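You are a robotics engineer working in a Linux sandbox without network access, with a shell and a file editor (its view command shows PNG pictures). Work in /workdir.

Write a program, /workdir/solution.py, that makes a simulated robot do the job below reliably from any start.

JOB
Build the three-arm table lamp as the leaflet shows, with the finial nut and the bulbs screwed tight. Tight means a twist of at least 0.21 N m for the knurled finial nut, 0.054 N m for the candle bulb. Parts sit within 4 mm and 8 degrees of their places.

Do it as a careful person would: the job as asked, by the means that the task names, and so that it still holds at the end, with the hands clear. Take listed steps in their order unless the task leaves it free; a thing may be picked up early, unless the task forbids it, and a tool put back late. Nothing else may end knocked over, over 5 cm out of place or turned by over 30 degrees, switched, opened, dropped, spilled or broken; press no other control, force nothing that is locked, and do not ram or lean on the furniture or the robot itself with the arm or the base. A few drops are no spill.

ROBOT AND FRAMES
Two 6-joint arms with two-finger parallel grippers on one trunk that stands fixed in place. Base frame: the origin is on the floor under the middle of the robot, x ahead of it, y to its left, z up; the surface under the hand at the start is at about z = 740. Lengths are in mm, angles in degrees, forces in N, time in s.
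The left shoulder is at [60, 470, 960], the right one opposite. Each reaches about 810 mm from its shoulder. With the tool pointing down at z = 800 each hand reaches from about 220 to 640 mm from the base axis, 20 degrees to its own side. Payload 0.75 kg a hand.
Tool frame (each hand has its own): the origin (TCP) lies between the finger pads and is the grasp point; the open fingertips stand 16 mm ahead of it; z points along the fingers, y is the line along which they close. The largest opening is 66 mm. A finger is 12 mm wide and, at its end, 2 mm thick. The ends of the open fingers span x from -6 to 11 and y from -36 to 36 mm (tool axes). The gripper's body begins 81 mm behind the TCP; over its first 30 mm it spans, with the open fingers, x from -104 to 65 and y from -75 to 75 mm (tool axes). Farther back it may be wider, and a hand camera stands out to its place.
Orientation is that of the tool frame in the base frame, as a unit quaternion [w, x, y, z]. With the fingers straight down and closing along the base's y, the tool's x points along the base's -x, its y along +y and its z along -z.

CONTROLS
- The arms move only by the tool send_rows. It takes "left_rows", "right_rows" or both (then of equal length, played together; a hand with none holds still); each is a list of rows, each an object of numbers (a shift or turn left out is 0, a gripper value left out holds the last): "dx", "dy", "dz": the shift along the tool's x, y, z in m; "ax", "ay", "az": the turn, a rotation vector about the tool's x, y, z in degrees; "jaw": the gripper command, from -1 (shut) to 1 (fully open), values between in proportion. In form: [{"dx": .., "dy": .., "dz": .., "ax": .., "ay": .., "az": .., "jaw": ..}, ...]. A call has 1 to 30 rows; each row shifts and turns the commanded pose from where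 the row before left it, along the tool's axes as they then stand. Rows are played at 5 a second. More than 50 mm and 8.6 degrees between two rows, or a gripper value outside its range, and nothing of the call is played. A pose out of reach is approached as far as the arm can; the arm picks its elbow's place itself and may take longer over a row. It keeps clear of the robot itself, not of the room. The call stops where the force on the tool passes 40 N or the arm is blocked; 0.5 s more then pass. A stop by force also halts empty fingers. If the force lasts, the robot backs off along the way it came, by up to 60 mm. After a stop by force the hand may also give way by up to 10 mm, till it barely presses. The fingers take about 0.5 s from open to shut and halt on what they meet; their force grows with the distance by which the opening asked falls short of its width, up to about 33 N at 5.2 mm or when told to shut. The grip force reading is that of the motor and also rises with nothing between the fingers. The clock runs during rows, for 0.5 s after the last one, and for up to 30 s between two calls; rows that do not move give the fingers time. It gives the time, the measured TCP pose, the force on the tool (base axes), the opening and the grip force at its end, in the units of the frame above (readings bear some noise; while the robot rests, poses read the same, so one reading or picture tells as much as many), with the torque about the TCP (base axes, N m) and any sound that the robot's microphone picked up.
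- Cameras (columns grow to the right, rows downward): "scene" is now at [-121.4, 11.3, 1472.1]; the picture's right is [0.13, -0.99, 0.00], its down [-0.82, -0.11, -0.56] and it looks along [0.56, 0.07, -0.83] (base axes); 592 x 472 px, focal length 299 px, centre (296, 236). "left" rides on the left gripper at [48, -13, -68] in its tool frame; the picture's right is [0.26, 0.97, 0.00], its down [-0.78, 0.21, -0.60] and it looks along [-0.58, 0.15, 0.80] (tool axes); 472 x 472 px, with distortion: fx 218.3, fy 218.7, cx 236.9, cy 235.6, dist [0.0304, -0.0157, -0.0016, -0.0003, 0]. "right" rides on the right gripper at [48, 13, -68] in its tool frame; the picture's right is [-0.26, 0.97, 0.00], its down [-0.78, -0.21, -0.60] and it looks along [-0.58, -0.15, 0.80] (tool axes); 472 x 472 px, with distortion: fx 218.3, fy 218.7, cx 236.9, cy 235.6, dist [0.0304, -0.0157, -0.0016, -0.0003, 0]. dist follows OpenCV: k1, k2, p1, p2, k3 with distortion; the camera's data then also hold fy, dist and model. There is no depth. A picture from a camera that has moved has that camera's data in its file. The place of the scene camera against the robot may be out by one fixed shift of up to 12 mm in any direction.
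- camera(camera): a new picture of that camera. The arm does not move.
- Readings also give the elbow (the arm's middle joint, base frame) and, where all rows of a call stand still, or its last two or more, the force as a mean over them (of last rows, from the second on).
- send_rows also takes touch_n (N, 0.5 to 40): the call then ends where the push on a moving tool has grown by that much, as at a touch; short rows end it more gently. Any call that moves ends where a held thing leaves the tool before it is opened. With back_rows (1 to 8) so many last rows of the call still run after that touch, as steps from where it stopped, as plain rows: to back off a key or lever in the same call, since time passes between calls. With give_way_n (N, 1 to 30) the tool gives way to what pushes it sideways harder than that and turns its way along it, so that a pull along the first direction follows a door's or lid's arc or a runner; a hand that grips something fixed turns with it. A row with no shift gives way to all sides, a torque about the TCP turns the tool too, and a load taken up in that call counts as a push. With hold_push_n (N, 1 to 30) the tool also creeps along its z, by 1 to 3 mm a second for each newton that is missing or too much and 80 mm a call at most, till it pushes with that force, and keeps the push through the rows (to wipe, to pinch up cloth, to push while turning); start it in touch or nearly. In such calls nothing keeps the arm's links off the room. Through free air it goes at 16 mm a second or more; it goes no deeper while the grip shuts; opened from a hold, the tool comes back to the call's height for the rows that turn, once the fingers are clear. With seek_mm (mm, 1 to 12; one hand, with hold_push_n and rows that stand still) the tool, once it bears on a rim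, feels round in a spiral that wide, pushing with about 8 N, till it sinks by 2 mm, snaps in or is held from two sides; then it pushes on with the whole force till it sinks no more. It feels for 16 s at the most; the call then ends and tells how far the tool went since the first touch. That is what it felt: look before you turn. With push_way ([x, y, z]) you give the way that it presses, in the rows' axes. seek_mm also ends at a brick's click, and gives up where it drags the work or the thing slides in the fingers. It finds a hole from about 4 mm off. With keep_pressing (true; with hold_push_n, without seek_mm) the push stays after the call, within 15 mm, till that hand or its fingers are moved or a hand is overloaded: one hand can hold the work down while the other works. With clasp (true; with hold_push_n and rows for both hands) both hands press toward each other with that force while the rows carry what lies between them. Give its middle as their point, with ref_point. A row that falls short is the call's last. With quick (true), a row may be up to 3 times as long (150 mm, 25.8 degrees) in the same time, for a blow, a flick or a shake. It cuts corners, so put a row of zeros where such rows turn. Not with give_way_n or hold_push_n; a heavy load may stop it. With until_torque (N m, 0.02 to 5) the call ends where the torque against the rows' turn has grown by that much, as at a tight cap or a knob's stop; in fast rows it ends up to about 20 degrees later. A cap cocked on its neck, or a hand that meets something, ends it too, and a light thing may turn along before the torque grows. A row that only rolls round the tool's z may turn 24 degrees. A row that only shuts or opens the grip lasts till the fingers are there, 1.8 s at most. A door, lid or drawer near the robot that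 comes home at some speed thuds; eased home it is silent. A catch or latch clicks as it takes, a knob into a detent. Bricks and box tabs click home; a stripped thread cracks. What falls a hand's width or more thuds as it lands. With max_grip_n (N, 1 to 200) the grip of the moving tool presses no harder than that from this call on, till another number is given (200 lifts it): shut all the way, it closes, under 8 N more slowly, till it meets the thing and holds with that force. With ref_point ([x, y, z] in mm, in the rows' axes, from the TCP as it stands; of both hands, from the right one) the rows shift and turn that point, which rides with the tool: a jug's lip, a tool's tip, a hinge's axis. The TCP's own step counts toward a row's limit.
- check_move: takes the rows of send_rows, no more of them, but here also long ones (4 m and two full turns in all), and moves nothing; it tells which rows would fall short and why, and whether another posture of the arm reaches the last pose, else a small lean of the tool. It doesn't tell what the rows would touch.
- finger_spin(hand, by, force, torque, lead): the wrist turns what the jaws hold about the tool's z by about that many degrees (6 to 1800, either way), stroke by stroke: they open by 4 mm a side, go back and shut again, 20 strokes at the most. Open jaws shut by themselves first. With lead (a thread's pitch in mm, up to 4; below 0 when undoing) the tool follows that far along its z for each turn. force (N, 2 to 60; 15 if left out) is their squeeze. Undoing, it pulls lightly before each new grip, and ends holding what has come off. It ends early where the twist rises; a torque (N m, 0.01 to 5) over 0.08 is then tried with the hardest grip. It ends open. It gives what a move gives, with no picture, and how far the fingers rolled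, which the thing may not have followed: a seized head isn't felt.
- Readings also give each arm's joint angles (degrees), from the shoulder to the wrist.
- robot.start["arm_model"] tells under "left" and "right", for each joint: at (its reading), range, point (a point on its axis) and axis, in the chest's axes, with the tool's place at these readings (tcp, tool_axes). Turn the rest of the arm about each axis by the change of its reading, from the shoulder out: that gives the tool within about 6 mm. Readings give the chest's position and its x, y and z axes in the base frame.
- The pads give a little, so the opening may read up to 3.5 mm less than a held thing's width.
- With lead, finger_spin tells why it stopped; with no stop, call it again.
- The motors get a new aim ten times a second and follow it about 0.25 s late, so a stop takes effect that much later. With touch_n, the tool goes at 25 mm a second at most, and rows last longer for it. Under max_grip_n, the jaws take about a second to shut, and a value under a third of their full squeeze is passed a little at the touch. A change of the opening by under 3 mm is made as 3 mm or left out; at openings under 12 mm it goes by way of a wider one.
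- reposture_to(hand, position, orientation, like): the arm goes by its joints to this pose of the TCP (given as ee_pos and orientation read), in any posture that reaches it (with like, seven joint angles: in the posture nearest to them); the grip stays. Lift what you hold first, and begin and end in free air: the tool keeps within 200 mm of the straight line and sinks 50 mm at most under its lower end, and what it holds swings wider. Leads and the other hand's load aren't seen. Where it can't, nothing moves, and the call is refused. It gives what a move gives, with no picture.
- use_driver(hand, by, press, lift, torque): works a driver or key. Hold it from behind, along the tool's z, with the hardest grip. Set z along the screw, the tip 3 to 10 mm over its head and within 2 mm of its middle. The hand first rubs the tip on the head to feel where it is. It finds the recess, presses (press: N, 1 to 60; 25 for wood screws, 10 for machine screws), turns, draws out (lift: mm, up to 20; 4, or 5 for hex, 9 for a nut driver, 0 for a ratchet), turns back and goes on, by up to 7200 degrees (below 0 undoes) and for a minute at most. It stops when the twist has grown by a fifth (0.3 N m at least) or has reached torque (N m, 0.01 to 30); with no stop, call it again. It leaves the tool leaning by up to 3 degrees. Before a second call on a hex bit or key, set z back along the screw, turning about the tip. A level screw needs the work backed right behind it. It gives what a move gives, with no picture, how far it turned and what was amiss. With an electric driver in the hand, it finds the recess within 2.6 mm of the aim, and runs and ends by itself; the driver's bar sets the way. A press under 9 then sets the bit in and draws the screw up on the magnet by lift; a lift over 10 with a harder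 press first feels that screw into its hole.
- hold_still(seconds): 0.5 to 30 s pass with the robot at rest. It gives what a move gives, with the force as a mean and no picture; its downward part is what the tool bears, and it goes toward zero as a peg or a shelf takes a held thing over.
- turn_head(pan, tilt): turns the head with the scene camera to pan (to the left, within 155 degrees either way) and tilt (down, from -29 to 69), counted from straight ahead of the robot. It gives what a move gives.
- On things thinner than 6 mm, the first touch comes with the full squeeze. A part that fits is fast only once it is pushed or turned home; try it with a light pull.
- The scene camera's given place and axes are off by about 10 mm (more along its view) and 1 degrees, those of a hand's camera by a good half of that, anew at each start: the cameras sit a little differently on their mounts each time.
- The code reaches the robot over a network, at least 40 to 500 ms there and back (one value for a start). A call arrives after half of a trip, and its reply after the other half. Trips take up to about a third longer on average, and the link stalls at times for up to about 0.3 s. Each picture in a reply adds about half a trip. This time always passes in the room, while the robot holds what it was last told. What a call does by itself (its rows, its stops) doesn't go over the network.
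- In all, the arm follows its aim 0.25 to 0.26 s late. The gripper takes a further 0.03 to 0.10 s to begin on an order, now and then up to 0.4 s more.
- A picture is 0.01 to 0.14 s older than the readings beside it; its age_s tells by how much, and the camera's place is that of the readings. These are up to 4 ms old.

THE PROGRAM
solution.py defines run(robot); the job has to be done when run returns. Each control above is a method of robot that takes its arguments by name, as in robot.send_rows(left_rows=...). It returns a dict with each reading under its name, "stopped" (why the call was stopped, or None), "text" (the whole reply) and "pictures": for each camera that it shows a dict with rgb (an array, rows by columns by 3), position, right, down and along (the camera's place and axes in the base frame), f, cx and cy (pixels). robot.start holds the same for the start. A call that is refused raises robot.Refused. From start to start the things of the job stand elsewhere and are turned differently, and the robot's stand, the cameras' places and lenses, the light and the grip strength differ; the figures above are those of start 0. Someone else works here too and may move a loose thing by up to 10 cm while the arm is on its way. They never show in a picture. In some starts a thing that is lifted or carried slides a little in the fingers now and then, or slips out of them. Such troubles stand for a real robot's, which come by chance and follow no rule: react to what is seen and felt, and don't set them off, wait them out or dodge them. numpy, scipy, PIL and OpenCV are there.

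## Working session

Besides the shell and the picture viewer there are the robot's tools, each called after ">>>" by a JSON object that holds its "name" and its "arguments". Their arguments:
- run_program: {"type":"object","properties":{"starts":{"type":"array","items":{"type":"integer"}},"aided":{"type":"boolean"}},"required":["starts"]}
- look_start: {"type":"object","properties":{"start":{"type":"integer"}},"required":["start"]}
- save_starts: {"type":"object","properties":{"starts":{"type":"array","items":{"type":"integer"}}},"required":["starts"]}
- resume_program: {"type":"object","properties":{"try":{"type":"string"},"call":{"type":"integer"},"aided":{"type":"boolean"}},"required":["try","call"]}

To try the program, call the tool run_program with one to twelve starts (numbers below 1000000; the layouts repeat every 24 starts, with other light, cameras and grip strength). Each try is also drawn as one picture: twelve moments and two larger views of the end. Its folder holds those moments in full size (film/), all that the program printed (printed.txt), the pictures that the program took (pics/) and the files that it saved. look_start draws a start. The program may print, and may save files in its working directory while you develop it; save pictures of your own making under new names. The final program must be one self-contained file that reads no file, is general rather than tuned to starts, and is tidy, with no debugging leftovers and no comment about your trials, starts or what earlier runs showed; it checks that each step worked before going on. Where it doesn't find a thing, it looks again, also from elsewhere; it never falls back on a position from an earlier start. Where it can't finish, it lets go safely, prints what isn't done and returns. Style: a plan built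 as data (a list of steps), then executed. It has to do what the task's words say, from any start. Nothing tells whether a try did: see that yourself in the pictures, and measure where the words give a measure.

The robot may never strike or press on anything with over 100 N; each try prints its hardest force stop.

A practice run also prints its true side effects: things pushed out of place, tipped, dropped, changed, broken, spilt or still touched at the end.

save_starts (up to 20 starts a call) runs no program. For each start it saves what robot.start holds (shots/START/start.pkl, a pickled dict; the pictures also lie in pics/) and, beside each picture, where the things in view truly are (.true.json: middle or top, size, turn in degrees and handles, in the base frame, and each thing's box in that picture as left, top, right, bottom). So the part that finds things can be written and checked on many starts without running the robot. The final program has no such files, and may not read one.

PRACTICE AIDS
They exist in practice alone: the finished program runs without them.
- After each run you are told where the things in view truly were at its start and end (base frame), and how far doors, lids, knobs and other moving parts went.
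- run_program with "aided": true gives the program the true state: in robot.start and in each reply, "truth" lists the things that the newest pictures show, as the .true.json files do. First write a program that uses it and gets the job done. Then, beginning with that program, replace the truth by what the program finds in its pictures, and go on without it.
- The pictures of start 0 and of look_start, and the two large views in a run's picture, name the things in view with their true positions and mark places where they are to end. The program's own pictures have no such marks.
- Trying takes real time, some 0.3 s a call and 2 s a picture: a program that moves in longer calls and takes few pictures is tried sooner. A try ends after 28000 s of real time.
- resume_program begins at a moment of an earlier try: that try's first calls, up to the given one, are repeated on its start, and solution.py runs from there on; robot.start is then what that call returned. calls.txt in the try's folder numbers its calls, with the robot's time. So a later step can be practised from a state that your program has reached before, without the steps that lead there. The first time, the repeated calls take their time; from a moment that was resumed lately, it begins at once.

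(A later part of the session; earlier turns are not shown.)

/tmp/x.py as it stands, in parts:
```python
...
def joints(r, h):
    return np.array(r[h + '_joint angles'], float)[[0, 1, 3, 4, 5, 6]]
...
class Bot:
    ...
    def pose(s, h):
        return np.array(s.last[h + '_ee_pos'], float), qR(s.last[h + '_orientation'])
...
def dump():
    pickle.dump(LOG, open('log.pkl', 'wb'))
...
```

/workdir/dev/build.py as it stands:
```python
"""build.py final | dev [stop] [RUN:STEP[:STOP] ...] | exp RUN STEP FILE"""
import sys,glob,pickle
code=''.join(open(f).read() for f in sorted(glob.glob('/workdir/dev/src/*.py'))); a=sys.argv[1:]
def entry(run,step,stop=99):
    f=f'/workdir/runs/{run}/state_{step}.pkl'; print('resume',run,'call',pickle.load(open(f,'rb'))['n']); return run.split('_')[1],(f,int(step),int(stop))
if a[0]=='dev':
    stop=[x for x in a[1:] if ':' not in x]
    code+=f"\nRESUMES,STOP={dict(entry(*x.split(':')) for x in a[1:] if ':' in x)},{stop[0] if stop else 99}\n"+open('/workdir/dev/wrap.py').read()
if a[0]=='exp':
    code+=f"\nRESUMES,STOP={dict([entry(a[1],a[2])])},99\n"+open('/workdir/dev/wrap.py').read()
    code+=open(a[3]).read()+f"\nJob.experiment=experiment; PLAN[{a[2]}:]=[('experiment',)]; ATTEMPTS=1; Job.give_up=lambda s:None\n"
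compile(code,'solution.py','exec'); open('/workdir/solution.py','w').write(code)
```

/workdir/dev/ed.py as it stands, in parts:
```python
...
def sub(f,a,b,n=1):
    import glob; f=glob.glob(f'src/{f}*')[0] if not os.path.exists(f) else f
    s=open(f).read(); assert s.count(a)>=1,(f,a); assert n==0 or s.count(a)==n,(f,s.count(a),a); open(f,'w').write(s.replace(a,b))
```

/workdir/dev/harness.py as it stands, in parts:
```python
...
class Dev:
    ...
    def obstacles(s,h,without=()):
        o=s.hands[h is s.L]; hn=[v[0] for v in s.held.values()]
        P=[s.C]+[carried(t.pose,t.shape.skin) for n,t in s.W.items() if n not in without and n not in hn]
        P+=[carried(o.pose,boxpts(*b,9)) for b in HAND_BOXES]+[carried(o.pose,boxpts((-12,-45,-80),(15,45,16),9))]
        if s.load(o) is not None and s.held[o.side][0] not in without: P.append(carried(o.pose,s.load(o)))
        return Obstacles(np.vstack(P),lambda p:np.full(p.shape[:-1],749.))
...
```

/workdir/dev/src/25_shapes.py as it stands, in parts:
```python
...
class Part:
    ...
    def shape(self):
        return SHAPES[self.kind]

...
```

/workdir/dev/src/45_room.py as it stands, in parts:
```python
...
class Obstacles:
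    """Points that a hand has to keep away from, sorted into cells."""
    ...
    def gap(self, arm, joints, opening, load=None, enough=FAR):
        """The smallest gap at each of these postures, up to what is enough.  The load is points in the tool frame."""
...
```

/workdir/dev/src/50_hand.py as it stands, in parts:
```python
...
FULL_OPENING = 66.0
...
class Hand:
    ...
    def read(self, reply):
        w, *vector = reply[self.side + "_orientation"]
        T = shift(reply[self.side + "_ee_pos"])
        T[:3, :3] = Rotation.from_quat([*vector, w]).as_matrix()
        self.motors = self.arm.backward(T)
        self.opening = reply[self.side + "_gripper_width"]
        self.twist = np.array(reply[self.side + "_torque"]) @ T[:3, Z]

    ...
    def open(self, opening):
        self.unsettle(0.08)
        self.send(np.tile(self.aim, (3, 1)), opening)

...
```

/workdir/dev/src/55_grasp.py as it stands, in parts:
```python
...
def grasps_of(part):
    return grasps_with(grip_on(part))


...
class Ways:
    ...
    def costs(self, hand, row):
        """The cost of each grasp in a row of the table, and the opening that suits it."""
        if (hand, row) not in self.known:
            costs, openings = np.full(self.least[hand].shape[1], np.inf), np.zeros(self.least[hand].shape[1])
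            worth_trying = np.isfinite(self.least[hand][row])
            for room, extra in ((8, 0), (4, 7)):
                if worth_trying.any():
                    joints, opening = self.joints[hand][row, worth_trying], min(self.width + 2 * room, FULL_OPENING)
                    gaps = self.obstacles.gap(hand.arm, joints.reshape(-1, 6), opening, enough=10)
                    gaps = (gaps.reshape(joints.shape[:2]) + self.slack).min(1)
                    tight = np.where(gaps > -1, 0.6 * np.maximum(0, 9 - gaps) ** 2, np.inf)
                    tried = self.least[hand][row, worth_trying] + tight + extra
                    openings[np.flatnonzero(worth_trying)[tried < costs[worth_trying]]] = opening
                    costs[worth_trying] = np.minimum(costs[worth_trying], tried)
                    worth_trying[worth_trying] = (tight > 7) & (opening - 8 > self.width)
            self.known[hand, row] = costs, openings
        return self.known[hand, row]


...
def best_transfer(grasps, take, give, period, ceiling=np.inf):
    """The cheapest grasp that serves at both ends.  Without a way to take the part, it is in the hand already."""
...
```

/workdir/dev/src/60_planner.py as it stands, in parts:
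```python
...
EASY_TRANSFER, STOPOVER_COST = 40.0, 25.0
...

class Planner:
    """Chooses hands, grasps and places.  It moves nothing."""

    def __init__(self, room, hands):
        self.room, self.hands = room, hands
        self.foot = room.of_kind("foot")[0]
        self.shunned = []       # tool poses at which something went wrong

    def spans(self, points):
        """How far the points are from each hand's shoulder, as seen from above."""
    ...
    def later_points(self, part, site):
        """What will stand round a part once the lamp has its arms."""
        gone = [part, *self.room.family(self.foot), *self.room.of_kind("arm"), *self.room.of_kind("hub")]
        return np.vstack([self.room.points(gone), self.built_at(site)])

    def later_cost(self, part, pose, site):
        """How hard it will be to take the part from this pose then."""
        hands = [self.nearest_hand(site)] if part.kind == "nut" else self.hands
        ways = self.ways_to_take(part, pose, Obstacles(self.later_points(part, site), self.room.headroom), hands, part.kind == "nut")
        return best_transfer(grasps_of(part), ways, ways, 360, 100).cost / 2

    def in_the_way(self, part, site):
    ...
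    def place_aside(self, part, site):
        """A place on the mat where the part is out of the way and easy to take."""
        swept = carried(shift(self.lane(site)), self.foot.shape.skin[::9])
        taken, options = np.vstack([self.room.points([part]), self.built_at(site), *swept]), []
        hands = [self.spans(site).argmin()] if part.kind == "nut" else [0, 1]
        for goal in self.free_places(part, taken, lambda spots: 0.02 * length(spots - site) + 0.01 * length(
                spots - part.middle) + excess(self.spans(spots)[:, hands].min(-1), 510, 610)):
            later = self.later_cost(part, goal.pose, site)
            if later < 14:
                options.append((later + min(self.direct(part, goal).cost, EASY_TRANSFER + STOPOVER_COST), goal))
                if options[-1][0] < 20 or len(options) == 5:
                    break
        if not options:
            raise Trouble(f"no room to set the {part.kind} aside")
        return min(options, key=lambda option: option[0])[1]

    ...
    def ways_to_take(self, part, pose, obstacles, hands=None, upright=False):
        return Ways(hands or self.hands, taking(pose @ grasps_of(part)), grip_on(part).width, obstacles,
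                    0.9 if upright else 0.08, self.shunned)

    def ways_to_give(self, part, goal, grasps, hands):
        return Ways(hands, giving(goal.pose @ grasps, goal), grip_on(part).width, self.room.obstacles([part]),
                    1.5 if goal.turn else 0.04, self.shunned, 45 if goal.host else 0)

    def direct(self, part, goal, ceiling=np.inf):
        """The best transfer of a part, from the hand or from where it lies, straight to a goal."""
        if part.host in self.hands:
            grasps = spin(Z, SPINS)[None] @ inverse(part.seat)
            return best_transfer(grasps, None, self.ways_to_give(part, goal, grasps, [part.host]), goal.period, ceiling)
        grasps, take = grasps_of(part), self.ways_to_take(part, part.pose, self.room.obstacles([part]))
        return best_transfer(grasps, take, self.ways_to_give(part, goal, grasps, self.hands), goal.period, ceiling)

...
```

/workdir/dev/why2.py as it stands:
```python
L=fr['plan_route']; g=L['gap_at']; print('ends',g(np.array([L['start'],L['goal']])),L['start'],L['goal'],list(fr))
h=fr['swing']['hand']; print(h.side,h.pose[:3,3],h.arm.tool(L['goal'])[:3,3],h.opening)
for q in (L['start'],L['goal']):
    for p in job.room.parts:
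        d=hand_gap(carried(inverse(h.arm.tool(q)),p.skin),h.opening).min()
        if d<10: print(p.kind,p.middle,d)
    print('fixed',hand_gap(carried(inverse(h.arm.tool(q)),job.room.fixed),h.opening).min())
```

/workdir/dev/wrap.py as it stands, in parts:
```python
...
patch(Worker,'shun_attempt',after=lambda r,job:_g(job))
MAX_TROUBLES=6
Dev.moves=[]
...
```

```bash
cd /workdir/dev; export OPENBLAS_NUM_THREADS=1; cat lib.py | head -60; cat > why.py <<'EOF'
if 'next_leg' in fr:
    L=fr['next_leg']; part=L['part']; goal=L['goal']; O=room.obstacles([part]); print(part.kind,part.middle,part.pose[:3,2],goal.pose[:3,3])
    for name,W in (('take',job.planner.ways_to_take(part,part.pose,O)),('give',job.planner.ways_to_give(part,goal,grasps_of(part),job.hands))):
        for h in job.hands:
            out=[]
            for row in range(len(W.least[h])):
                ok=np.isfinite(W.least[h][row])
                if ok.any():
                    J=W.joints[h][row,ok]; g=(W.obstacles.gap(h.arm,J.reshape(-1,6),min(66,W.width+8),enough=10).reshape(J.shape[:2])+W.slack); k=g.min(1).argmax(); out.append(f'{row}:{ok.sum()}:{g[k].min():.0f}@{g[k].argmin()}/{W.costs(h,row)[0].min():.0f}')
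            print(name,h.side,' '.join(out))
    import pickle; pickle.dump(([(p.kind,p.pose) for p in room.parts]),open('why.pkl','wb'))
EOF
time python3 dry.py d.png 21 -v 2>&1 | tail -7
```

```text
"""dev loader: executes the source modules into this namespace"""
import glob, os, json, pickle, sys, time
for _f in sorted(glob.glob('/workdir/dev/src/*.py')):
    exec(compile(open(_f).read(), _f, 'exec'), globals())
np.set_printoptions(suppress=True, linewidth=200, precision=2)
from PIL import Image
def cam_of(P):
    T=shift(P['position']); u,_,v=np.linalg.svd(np.array([P['right'],P['down'],P['along']]).T); T[:3,:3]=u@v; return T
def load_views(run,upto=999):
    arms=[Arm('left'),Arm('right')]; V=[]; L=pickle.load(open(f'/workdir/runs/{run}/log.pkl','rb'))
    for i,e in enumerate(L[:upto]):
        if e['name']=='camera' and e['kw']['camera']!='scene':
            h=e['kw']['camera']; a=arms[h=='right']; P=e['r']['pictures'][h]
            v=View(a,P,a.backward(cam_of(P)@inverse(a.given_mount)),e['last'][h+'_gripper_width']); v.index=i; V.append(v)
    return arms,V
def montage(ims,out,cols=4,scale=1.0):
    ims=[cv2.resize(np.ascontiguousarray(i),None,fx=scale,fy=scale,interpolation=cv2.INTER_AREA if scale<1 else cv2.INTER_CUBIC) for i in ims]
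    h=max(i.shape[0] for i in ims); w=max(i.shape[1] for i in ims); W=np.zeros((h*-(-len(ims)//cols),w*cols,3),np.uint8)
    for j,i in enumerate(ims): W[j//cols*h:j//cols*h+i.shape[0],j%cols*w:j%cols*w+i.shape[1]]=i if i.ndim==3 else i[...,None]
    Image.fromarray(W).save(out if out[0]=='/' else '/workdir/dev/'+out)
S7=[0,3,5,6,9,10,13,14,19,20,21,23]
def calibrated(n):
    run=f'007_start{n}'; arms,V=load_views(run,38); E,P=pickle.load(open(f'/workdir/dev/cal_{run}.pkl','rb'))
    for a,e in zip(arms,E): a.errors=e
    for v in V: v.place()
    for a in arms: balance_colours(a,V)
    return arms,V,P
def truth_of(n): return json.load(open(glob.glob(f'/workdir/shots/{n%24}/pics/*scene*.true.json')[0]))['things']
NAMES={'lamp foot':'foot','brass stem':'stem','china bead':'bead','lamp hub':'hub','hub cover':'cover','lamp arm':'arm','drip pan':'pan','candle sleeve':'sleeve','tulip shade':'shade'}
def ortho(v,T,ur,vr,s=3,gamma=1):
    u,w=np.meshgrid(np.arange(ur[0],ur[1],1/s),np.arange(vr[1],vr[0],-1/s))
    px=v.pixels(carried(T,np.stack([u,w,0*u],-1).reshape(-1,3))).reshape(u.shape+(2,)).astype(np.float32)
    return cv2.remap(np.clip((v.rgb/255.)**gamma*255,0,255).astype(np.uint8),px,None,cv2.INTER_CUBIC)
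def draw(v,parts,im,s=1,o=(0,0),col=(255,0,0),others=()):
    L=sight(v,[(p.shape,p.pose) for p in parts],[(p.shape,p.pose) for p in others])
    for p,n in zip(v.pixels(L.points),L.normals):
        q=(p-o+.5)*s-.5; t=n[::-1]*[1,-1]*1.2
        cv2.line(im,tuple(((q-t)*16).astype(int).tolist()),tuple(((q+t)*16).astype(int).tolist()),col,1,cv2.LINE_AA,4)
    return im
def crop(v,parts,size=300,pad=1.25,others=(),gamma=.75,text=''):
    px=v.pixels(np.vstack([p.skin for p in parts])); px=px[(px>-500).all(1)]; px=np.clip(px,-20,492) if len(px) else np.zeros((1,2)); c=(px.min(0)+px.max(0))/2; r=max((px.max(0)-px.min(0)).max()/2*pad,12); s=size/(2*r); o=c-r
    im=cv2.warpAffine(np.clip((v.rgb/255)**gamma*255,0,255).astype(np.uint8),np.array([[s,0,(.5-o[0])*s-.5],[0,s,(.5-o[1])*s-.5]]),(size,size),flags=cv2.INTER_CUBIC)
    im=draw(v,parts,im,s,o,others=others); cv2.putText(im,text,(2,12),0,.42,(0,0,0),3); cv2.putText(im,text,(2,12),0,.42,(255,255,255),1); return im
def tilt_of(T): return float(angle_between(T[:3,2],UP))
def room_of(n):
    m,leaf,cl,arms=pickle.load(open(f'/workdir/dev/room_{n}.pkl','rb')); mat=Mat.__new__(Mat); mat.__dict__.update(m)
    parts=[Part(k,p) for k,p in pickle.load(open(f'/workdir/dev/found_{n}.pkl','rb'))]
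    racks=[carried(shift(*p.pose[:2,3],MAT_TOP)@spin(Z,bearing(p.pose[:3,0])),SHAPES['rack'].skin) for p in parts if p.kind=='arm']
    return Room(mat,parts,np.vstack([leaf,cl,*racks])),arms
COL=dict(foot=(200,200,200),stem=(255,160,0),bead=(0,0,255),hub=(255,255,0),arm=(200,170,0),cover=(255,100,0),nut=(255,0,0),pan=(160,120,0),sleeve=(255,255,255),bulb=(0,255,255),shade=(255,120,200))
def topview(room,s=.45,text='',extra=()):
    im=np.zeros((int(680*s),int(1250*s),3),np.uint8); px=lambda p:(np.clip(((830-p[...,0])*s).astype(int),0,im.shape[0]-1),np.clip(((650-p[...,1])*s).astype(int),0,im.shape[1]-1))
    g=grid_over(*WORK_SPACE,1.5).reshape(-1,3); im[px(g[room.mat.depth(g)>0])]=(20,60,30); im[px(room.fixed)]=(110,110,110)
    for sh in ([60,470],[60,-470]):
        for r in (500,560):
            a=np.linspace(0,6.3,500); im[px(np.c_[sh[0]+r*np.cos(a),sh[1]+r*np.sin(a)])]=(90,90,200)
    for p in sorted(room.parts,key=lambda p:p.middle[2]): im[px(p.skin)]=COL[p.kind]
    for e in extra: im[px(e)]=(0,255,0)
    cv2.putText(im,text,(2,14),0,.5,(255,255,255),1); return im
def run_arms(run,k=None):
bulb held [ 715.57 -295.76  811.4 ] -> [390.12 -31.41 917.3 ] right 2.4 (np.int64(0), np.float64(49.5)) 0.0
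bulb [ 676.26 -371.42  767.16] [-0.35  0.93 -0.14] [ 345.29 -198.71  917.3 ]
take left 
take right 1:5:-3@2/inf 2:7:-2@2/inf 3:8:-2@2/inf 4:8:-2@2/inf 5:9:-1@2/inf 6:3:-1@2/inf 7:3:-1@2/inf 8:5:-1@2/inf 9:4:-1@2/inf 10:6:-1@2/inf 11:5:-3@2/inf 12:4:-15@0/inf 13:1:-37@3/inf 23:1:-42@3/inf 24:5:-28@3/inf 25:7:-14@2/inf 26:8:-5@2/inf 27:6:-1@2/inf 28:5:-1@2/inf 29:3:-1@2/inf 30:3:-1@2/inf 31:8:-1@2/inf 32:7:-2@2/inf 33:7:-2@2/inf 34:6:-2@2/inf 35:4:-3@2/inf
give left 4:3:-13@6/inf 5:4:10@0/7 6:5:9@6/4 7:7:10@0/9 8:7:10@0/3 9:6:10@0/3 10:6:10@0/2 11:4:10@0/2 25:5:10@0/43 26:7:10@0/47 27:6:10@0/48 28:7:10@0/48 29:7:10@0/48 30:5:10@0/49 31:5:10@0/52 32:4:-6@6/inf
give right 2:3:5@6/58 3:11:10@0/29 4:14:10@0/13 5:16:10@0/4 6:16:10@0/4 7:17:10@0/3 8:19:10@0/3 9:21:10@0/3 10:22:10@0/2 11:23:10@0/2 12:24:10@0/2 13:26:10@0/1 14:30:10@0/1 15:35:10@0/1 16:35:10@0/1 17:33:10@0/0 18:33:10@0/0 19:33:10@0/0 20:33:10@0/1 21:33:10@0/1 22:32:10@0/9 23:27:10@0/20 24:25:10@0/32 25:23:10@0/43 26:22:10@0/47 27:21:10@0/48 28:19:10@0/48 29:17:10@0/48 30:15:10@0/49 31:11:10@0/49 32:9:10@0/50 33:5:10@0/57 34:1:1@0/105
21 [567. -47.] -> [ 416. -128.] cpu 105 sim 1833 pics 256 stem:r45/37 bead:r37/9 cover>:r0/7 sleeve>:r37/4 sleeve>:r8/1 shove-foot0 nut~:l23/6[10s] nut>:r52/71[42s] hub:l38/6 arm:r1/5 arm:r6/6 shove-hub30 arm:r36/15 shove-hub-30 cover:r8/5 nut:r0/3 stroke:r0/280 pan~:l30/9 pan:r15/32 pan:l45/29 pan:l15/2 sleeve:r0/0 sleeve:r38/10 sleeve:l23/3 bulb:r2/4 stroke:r0/280 bulb:r39/7 stroke:r0/280 FAIL ('mount', 'bulb', 3) no way to bring the bulb to its place
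real	1m45.603s
user	1m43.218s
sys	0m2.352s
```

View /workdir/dev/d.png

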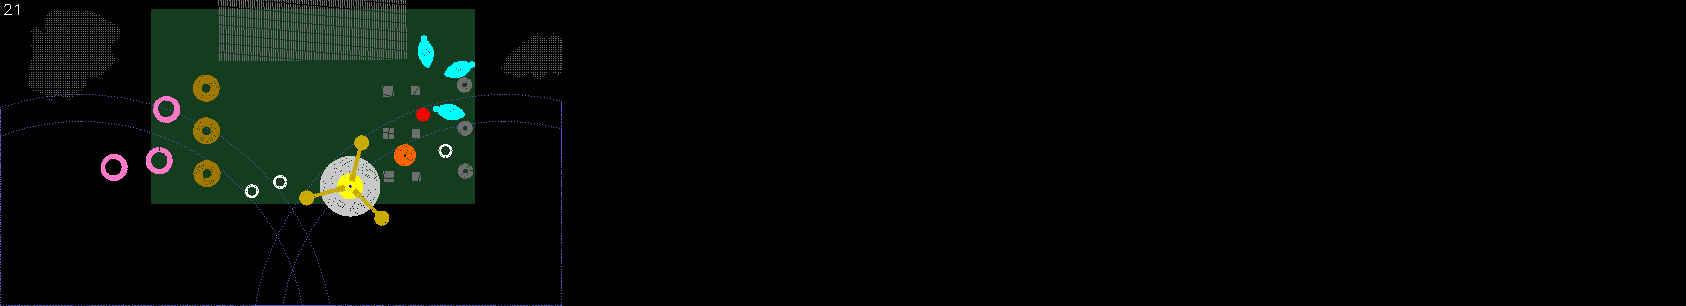

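```bash
cd /workdir/dev; export OPENBLAS_NUM_THREADS=1; cat ed.py; cat > e3.py <<'EOF'
exec(open('ed.py').read())
sub('55','''            costs, openings = np.full(self.least[hand].shape[1], np.inf), np.zeros(self.least[hand].shape[1])
            worth_trying = np.isfinite(self.least[hand][row])
            for room, extra in ((8, 0), (4, 7)):
                if worth_trying.any():
                    joints, opening = self.joints[hand][row, worth_trying], min(self.width + 2 * room, FULL_OPENING)
                    gaps = self.obstacles.gap(hand.arm, joints.reshape(-1, 6), opening, enough=10)
                    gaps = (gaps.reshape(joints.shape[:2]) + self.slack).min(1)
                    tight = np.where(gaps > -1, 0.6 * np.maximum(0, 9 - gaps) ** 2, np.inf)
                    tried = self.least[hand][row, worth_trying] + tight + extra
                    openings[np.flatnonzero(worth_trying)[tried < costs[worth_trying]]] = opening
                    costs[worth_trying] = np.minimum(costs[worth_trying], tried)
                    worth_trying[worth_trying] = (tight > 7) & (opening - 8 > self.width)
''','''            least = self.least[hand][row]
            costs, openings, gaps = np.full(len(least), np.inf), np.zeros(len(least)), np.zeros(len(least))
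            for room, extra in ((8, 0), (4, 7), (2, 25)):
                opening = min(self.width + 2 * room, FULL_OPENING)
                tried = np.flatnonzero((least + extra < costs) & (gaps > -room - 4) & (openings != opening))
                if len(tried):
                    each = self.obstacles.gap(hand.arm, self.joints[hand][row, tried].reshape(-1, 6), opening, enough=10)
                    gaps[tried] = (each.reshape(len(tried), -1) + self.slack).min(1)
                    cost = least + extra + np.where(gaps > -2.5, 0.6 * np.maximum(0, 9 - gaps) ** 2, np.inf)
                    openings[cost < costs] = opening
                    costs = np.minimum(costs, cost)
''')
EOF
python3 e3.py; time python3 dry.py d.png 21 -v 2>&1 | cut -c1-700 | grep -v "^\(sleeve\|pan\|arm\|cover\)"
```

```text
import os; os.chdir('/workdir/dev')
def sub(f,a,b,n=1):
    import glob; f=glob.glob(f'src/{f}*')[0] if not os.path.exists(f) else f
    s=open(f).read(); assert s.count(a)>=1,(f,a); assert n==0 or s.count(a)==n,(f,s.count(a),a); open(f,'w').write(s.replace(a,b))
stem loose [ 459.66 -165.24  768.1 ] -> [566.63 -46.86 785.61] right 36.6 (np.float64(56.0), np.float64(56.0)) 0.3
stem held [ 459.7  -165.29  812.  ] -> [566.63 -46.86 785.61] right 31.6 (np.int64(0), np.float64(56.0)) 0.0
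bead loose [410.62 125.77 765.85] -> [566.63 -46.86 821.  ] right 9.0 (np.float64(55.5), np.float64(55.5)) 0.1
bead held [410.72 125.72 809.  ] -> [566.63 -46.86 821.  ] right 1.5 (np.int64(0), np.float64(55.5)) 0.0
nut loose [539.26  80.15 767.49] -> [405. -20. 749.] left 5.9 (np.float64(44.0), np.float64(44.0)) 7.4
nut held [539.35  80.27 810.25] -> [405. -20. 749.] left 4.1 (np.int64(0), np.float64(44.0)) 2.5
nut loose [404.9  -20.07 765.25] -> [ 575. -290.  749.] right 69.6 (np.float64(44.0), np.float64(44.0)) 28.7
nut held [404.97 -20.12 810.25] -> [ 575. -290.  749.] right 64.3 (np.int64(0), np.float64(44.0)) 10.1
hub loose [475.01 102.24 762.59] -> [ 416. -128.  851.] left 5.9 (np.float64(66.0), np.float64(66.0)) 0.1
hub held [475.07 102.32 807.  ] -> [ 416. -128.  851.] left 2.9 (np.int64(0), np.float64(66.0)) 0.0
nut loose [ 575.   -290.    765.25] -> [ 416. -128.  907.] right 3.5 (np.float64(44.0), np.float64(44.0)) 0.1
nut held [ 575.   -290.01  810.25] -> [ 416. -128.  907.] right 0.0 (np.int64(0), np.float64(44.0)) 0.0
bulb loose [ 581.69 -348.03  766.24] -> [ 512.59 -153.88  917.3 ] right 4.1 (np.float64(49.5), np.float64(49.5)) 0.1
bulb held [ 581.69 -348.02  811.43] -> [ 512.59 -153.88  917.3 ] right 3.9 (np.int64(0), np.float64(49.5)) 0.0
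bulb loose [ 715.57 -295.76  766.83] -> [390.12 -31.41 917.3 ] right 7.0 (np.float64(49.5), np.float64(49.5)) 0.1
bulb held [ 715.57 -295.76  811.4 ] -> [390.12 -31.41 917.3 ] right 2.4 (np.int64(0), np.float64(49.5)) 0.0
bulb loose [ 676.26 -371.42  767.16] -> [ 345.29 -198.71  917.3 ] right 71.3 (np.float64(49.5), np.float64(49.5)) 12.2
bulb held [ 676.26 -371.42  811.22] -> [ 345.29 -198.71  917.3 ] right 3.6 (np.int64(0), np.float64(49.5)) 0.0
shade loose [587.59 280.21 784.97] -> [415. 100. 749.] left 0.1 (np.float64(66.0), np.float64(66.0)) 1.7
shade held [587.59 280.21 828.22] -> [415. 100. 749.] left 0.0 (np.int64(0), np.float64(66.0)) 0.8
shade loose [414.93  99.92 782.7 ] -> [ 512.59 -153.88  891.4 ] right 8.0 (np.float64(66.0), np.float64(66.0)) 0.1
shade held [415.03  99.86 827.7 ] -> [ 512.59 -153.88  891.4 ] right 1.8 (np.int64(0), np.float64(66.0)) 0.0
shade loose [472.97 296.29 784.32] -> [415. 100. 749.] left 0.0 (np.float64(66.0), np.float64(66.0)) 1.0
shade held [472.97 296.29 827.82] -> [415. 100. 749.] left 0.0 (np.int64(0), np.float64(66.0)) 0.8
shade loose [414.93  99.92 782.7 ] -> [ 345.29 -198.71  891.4 ] right 8.0 (np.float64(66.0), np.float64(66.0)) 0.1
shade held [415.03  99.86 827.7 ] -> [ 345.29 -198.71  891.4 ] right 1.8 (np.int64(0), np.float64(66.0)) 0.0
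shade loose [458.12 397.14 775.15] -> [390.12 -31.41 891.4 ] left 3.5 (np.float64(66.0), np.float64(66.0)) 0.1
shade held [458.12 397.14 819.18] -> [390.12 -31.41 891.4 ] left 1.2 (np.int64(0), np.float64(66.0)) 0.0
21 [567. -47.] -> [ 416. -128.] cpu 91 sim 2320 pics 325 stem:r45/37 bead:r37/9 cover>:r0/7 sleeve>:r37/4 sleeve>:r8/1 shove-foot0 nut~:l23/6[7s] nut>:r23/70[29s] hub:l38/6 arm:r1/5 arm:r6/6 shove-hub30 arm:r36/15 shove-hub-30 cover:r8/5 nut:r0/3 stroke:r0/280 pan~:l30/9 pan:r15/32 pan:l45/29 pan:l15/2 sleeve:r0/0 sleeve:r38/10 sleeve:l23/3 bulb:r2/4 stroke:r0/280 bulb:r39/7 stroke:r0/280 bulb:r13/71[12s] stroke:r0/280 shade~:l1/0 shade:r45/8 shade~:l0/0 shade:r45/8 shade:l29/3
real	1m31.355s
user	1m29.935s
sys	0m1.400s
```

```bash
cd /workdir/dev; export OPENBLAS_NUM_THREADS=1; cat > e4.py <<'EOF'
exec(open('ed.py').read())
sub('60','''        ways = self.ways_to_take(part, pose, Obstacles(self.later_points(part, site), self.room.headroom), hands, part.kind == "nut")
        return best_transfer(grasps_of(part), ways, ways, 360, 100).cost / 2
''','''        obstacles = Obstacles(self.later_points(part, site), self.room.headroom)
        return least_cost(part, self.ways_to_take(part, pose, obstacles, hands, part.kind == "nut"))
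''')
sub('60','''                options.append((later + min(self.direct(part, goal).cost, EASY_TRANSFER + STOPOVER_COST), goal))
''','''                last_leg = least_cost(part, self.ways_to_give(part, goal, grasps_of(part), self.hands))
                options.append((later + min(self.direct(part, goal).cost, EASY_TRANSFER + STOPOVER_COST + last_leg), goal))
''')
sub('60','''class Planner:
''','''def least_cost(part, ways):
    return best_transfer(grasps_of(part), ways, ways, 360, 100).cost / 2


class Planner:
''')
EOF
python3 e4.py; time python3 dry.py d.png 21 -v 2>&1 | cut -c1-700 | grep  "^\(nut\|21\)"
```

```text
nut loose [539.26  80.15 767.49] -> [405. -20. 749.] left 5.9 (np.float64(44.0), np.float64(44.0)) 0.8
nut held [539.35  80.27 810.25] -> [405. -20. 749.] left 4.1 (np.int64(0), np.float64(44.0)) 0.6
nut loose [404.9  -20.07 765.25] -> [ 405. -350.  749.] right 7.7 (np.float64(44.0), np.float64(44.0)) 0.5
nut held [404.96 -20.12 810.25] -> [ 405. -350.  749.] right 3.7 (np.int64(0), np.float64(44.0)) 0.0
nut loose [ 405.   -350.    765.25] -> [ 416. -128.  907.] right 3.5 (np.float64(44.0), np.float64(44.0)) 0.1
nut held [ 405.   -350.    810.25] -> [ 416. -128.  907.] right 0.0 (np.int64(0), np.float64(44.0)) 0.0
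21 [567. -47.] -> [ 416. -128.] cpu 47 sim 2336 pics 325 stem:r45/37 bead:r37/9 cover>:r0/7 sleeve>:r37/4 sleeve>:r8/1 shove-foot0 nut~:l23/6 nut>:r8/8 hub:l38/6 arm:r1/5 arm:r6/6 shove-hub30 arm:r36/15 shove-hub-30 cover:r8/5 nut:r0/3 stroke:r0/280 pan~:l30/9 pan:r15/32 pan:l45/29 pan:l15/2 sleeve:r0/0 sleeve:r38/10 sleeve:l23/3 bulb:r2/4 stroke:r0/280 bulb:r39/7 stroke:r0/280 bulb:r13/71[12s] stroke:r0/280 shade~:l1/0 shade:r45/8 shade~:l0/0 shade:r45/8 shade:l29/3
real	0m47.603s
user	0m46.598s
sys	0m0.996s
```

```bash
cd /workdir/dev; export OPENBLAS_NUM_THREADS=1; grep -n "least_cost" src/60*; df -h /workdir | tail -1; free -m; du -sh /workdir/runs; sed -i 's/^MAX_TROUBLES=6/MAX_TROUBLES=10/' wrap.py; python3 build.py dev; rm -rf src_053; cp -r src src_053; (nice -n 19 python3 dry.py d1.png 0 3 5 6 9 10 13 14 19 20 23 25 26 28 31 > d1.txt 2>&1 &) ; tail -3 /workdir/solution.py
```

```text
29:def least_cost(part, ways):
95:        return least_cost(part, self.ways_to_take(part, pose, obstacles, hands, part.kind == "nut"))
111:                last_leg = least_cost(part, self.ways_to_give(part, goal, grasps_of(part), self.hands))
/dev/vda        252G  3.6G   78G   5% /
               total        used        free      shared  buff/cache   available
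Mem:            3987         281        3784          13          91        3706
Swap:              0           0           0
2.0G	/workdir/runs
    except Done: pickle.dump(dump(Dev.job),open(f'state_{STOP if Dev.troubles<MAX_TROUBLES else 98}.pkl','wb')); say('STEP',STOP,'(stop)')
    except Exception: say(traceback.format_exc()); print(traceback.format_exc()[-500:])
    pickle.dump(Dev.moves,open('moves.pkl','wb')); say('END',f'cpu {time.process_time():.0f}')
```

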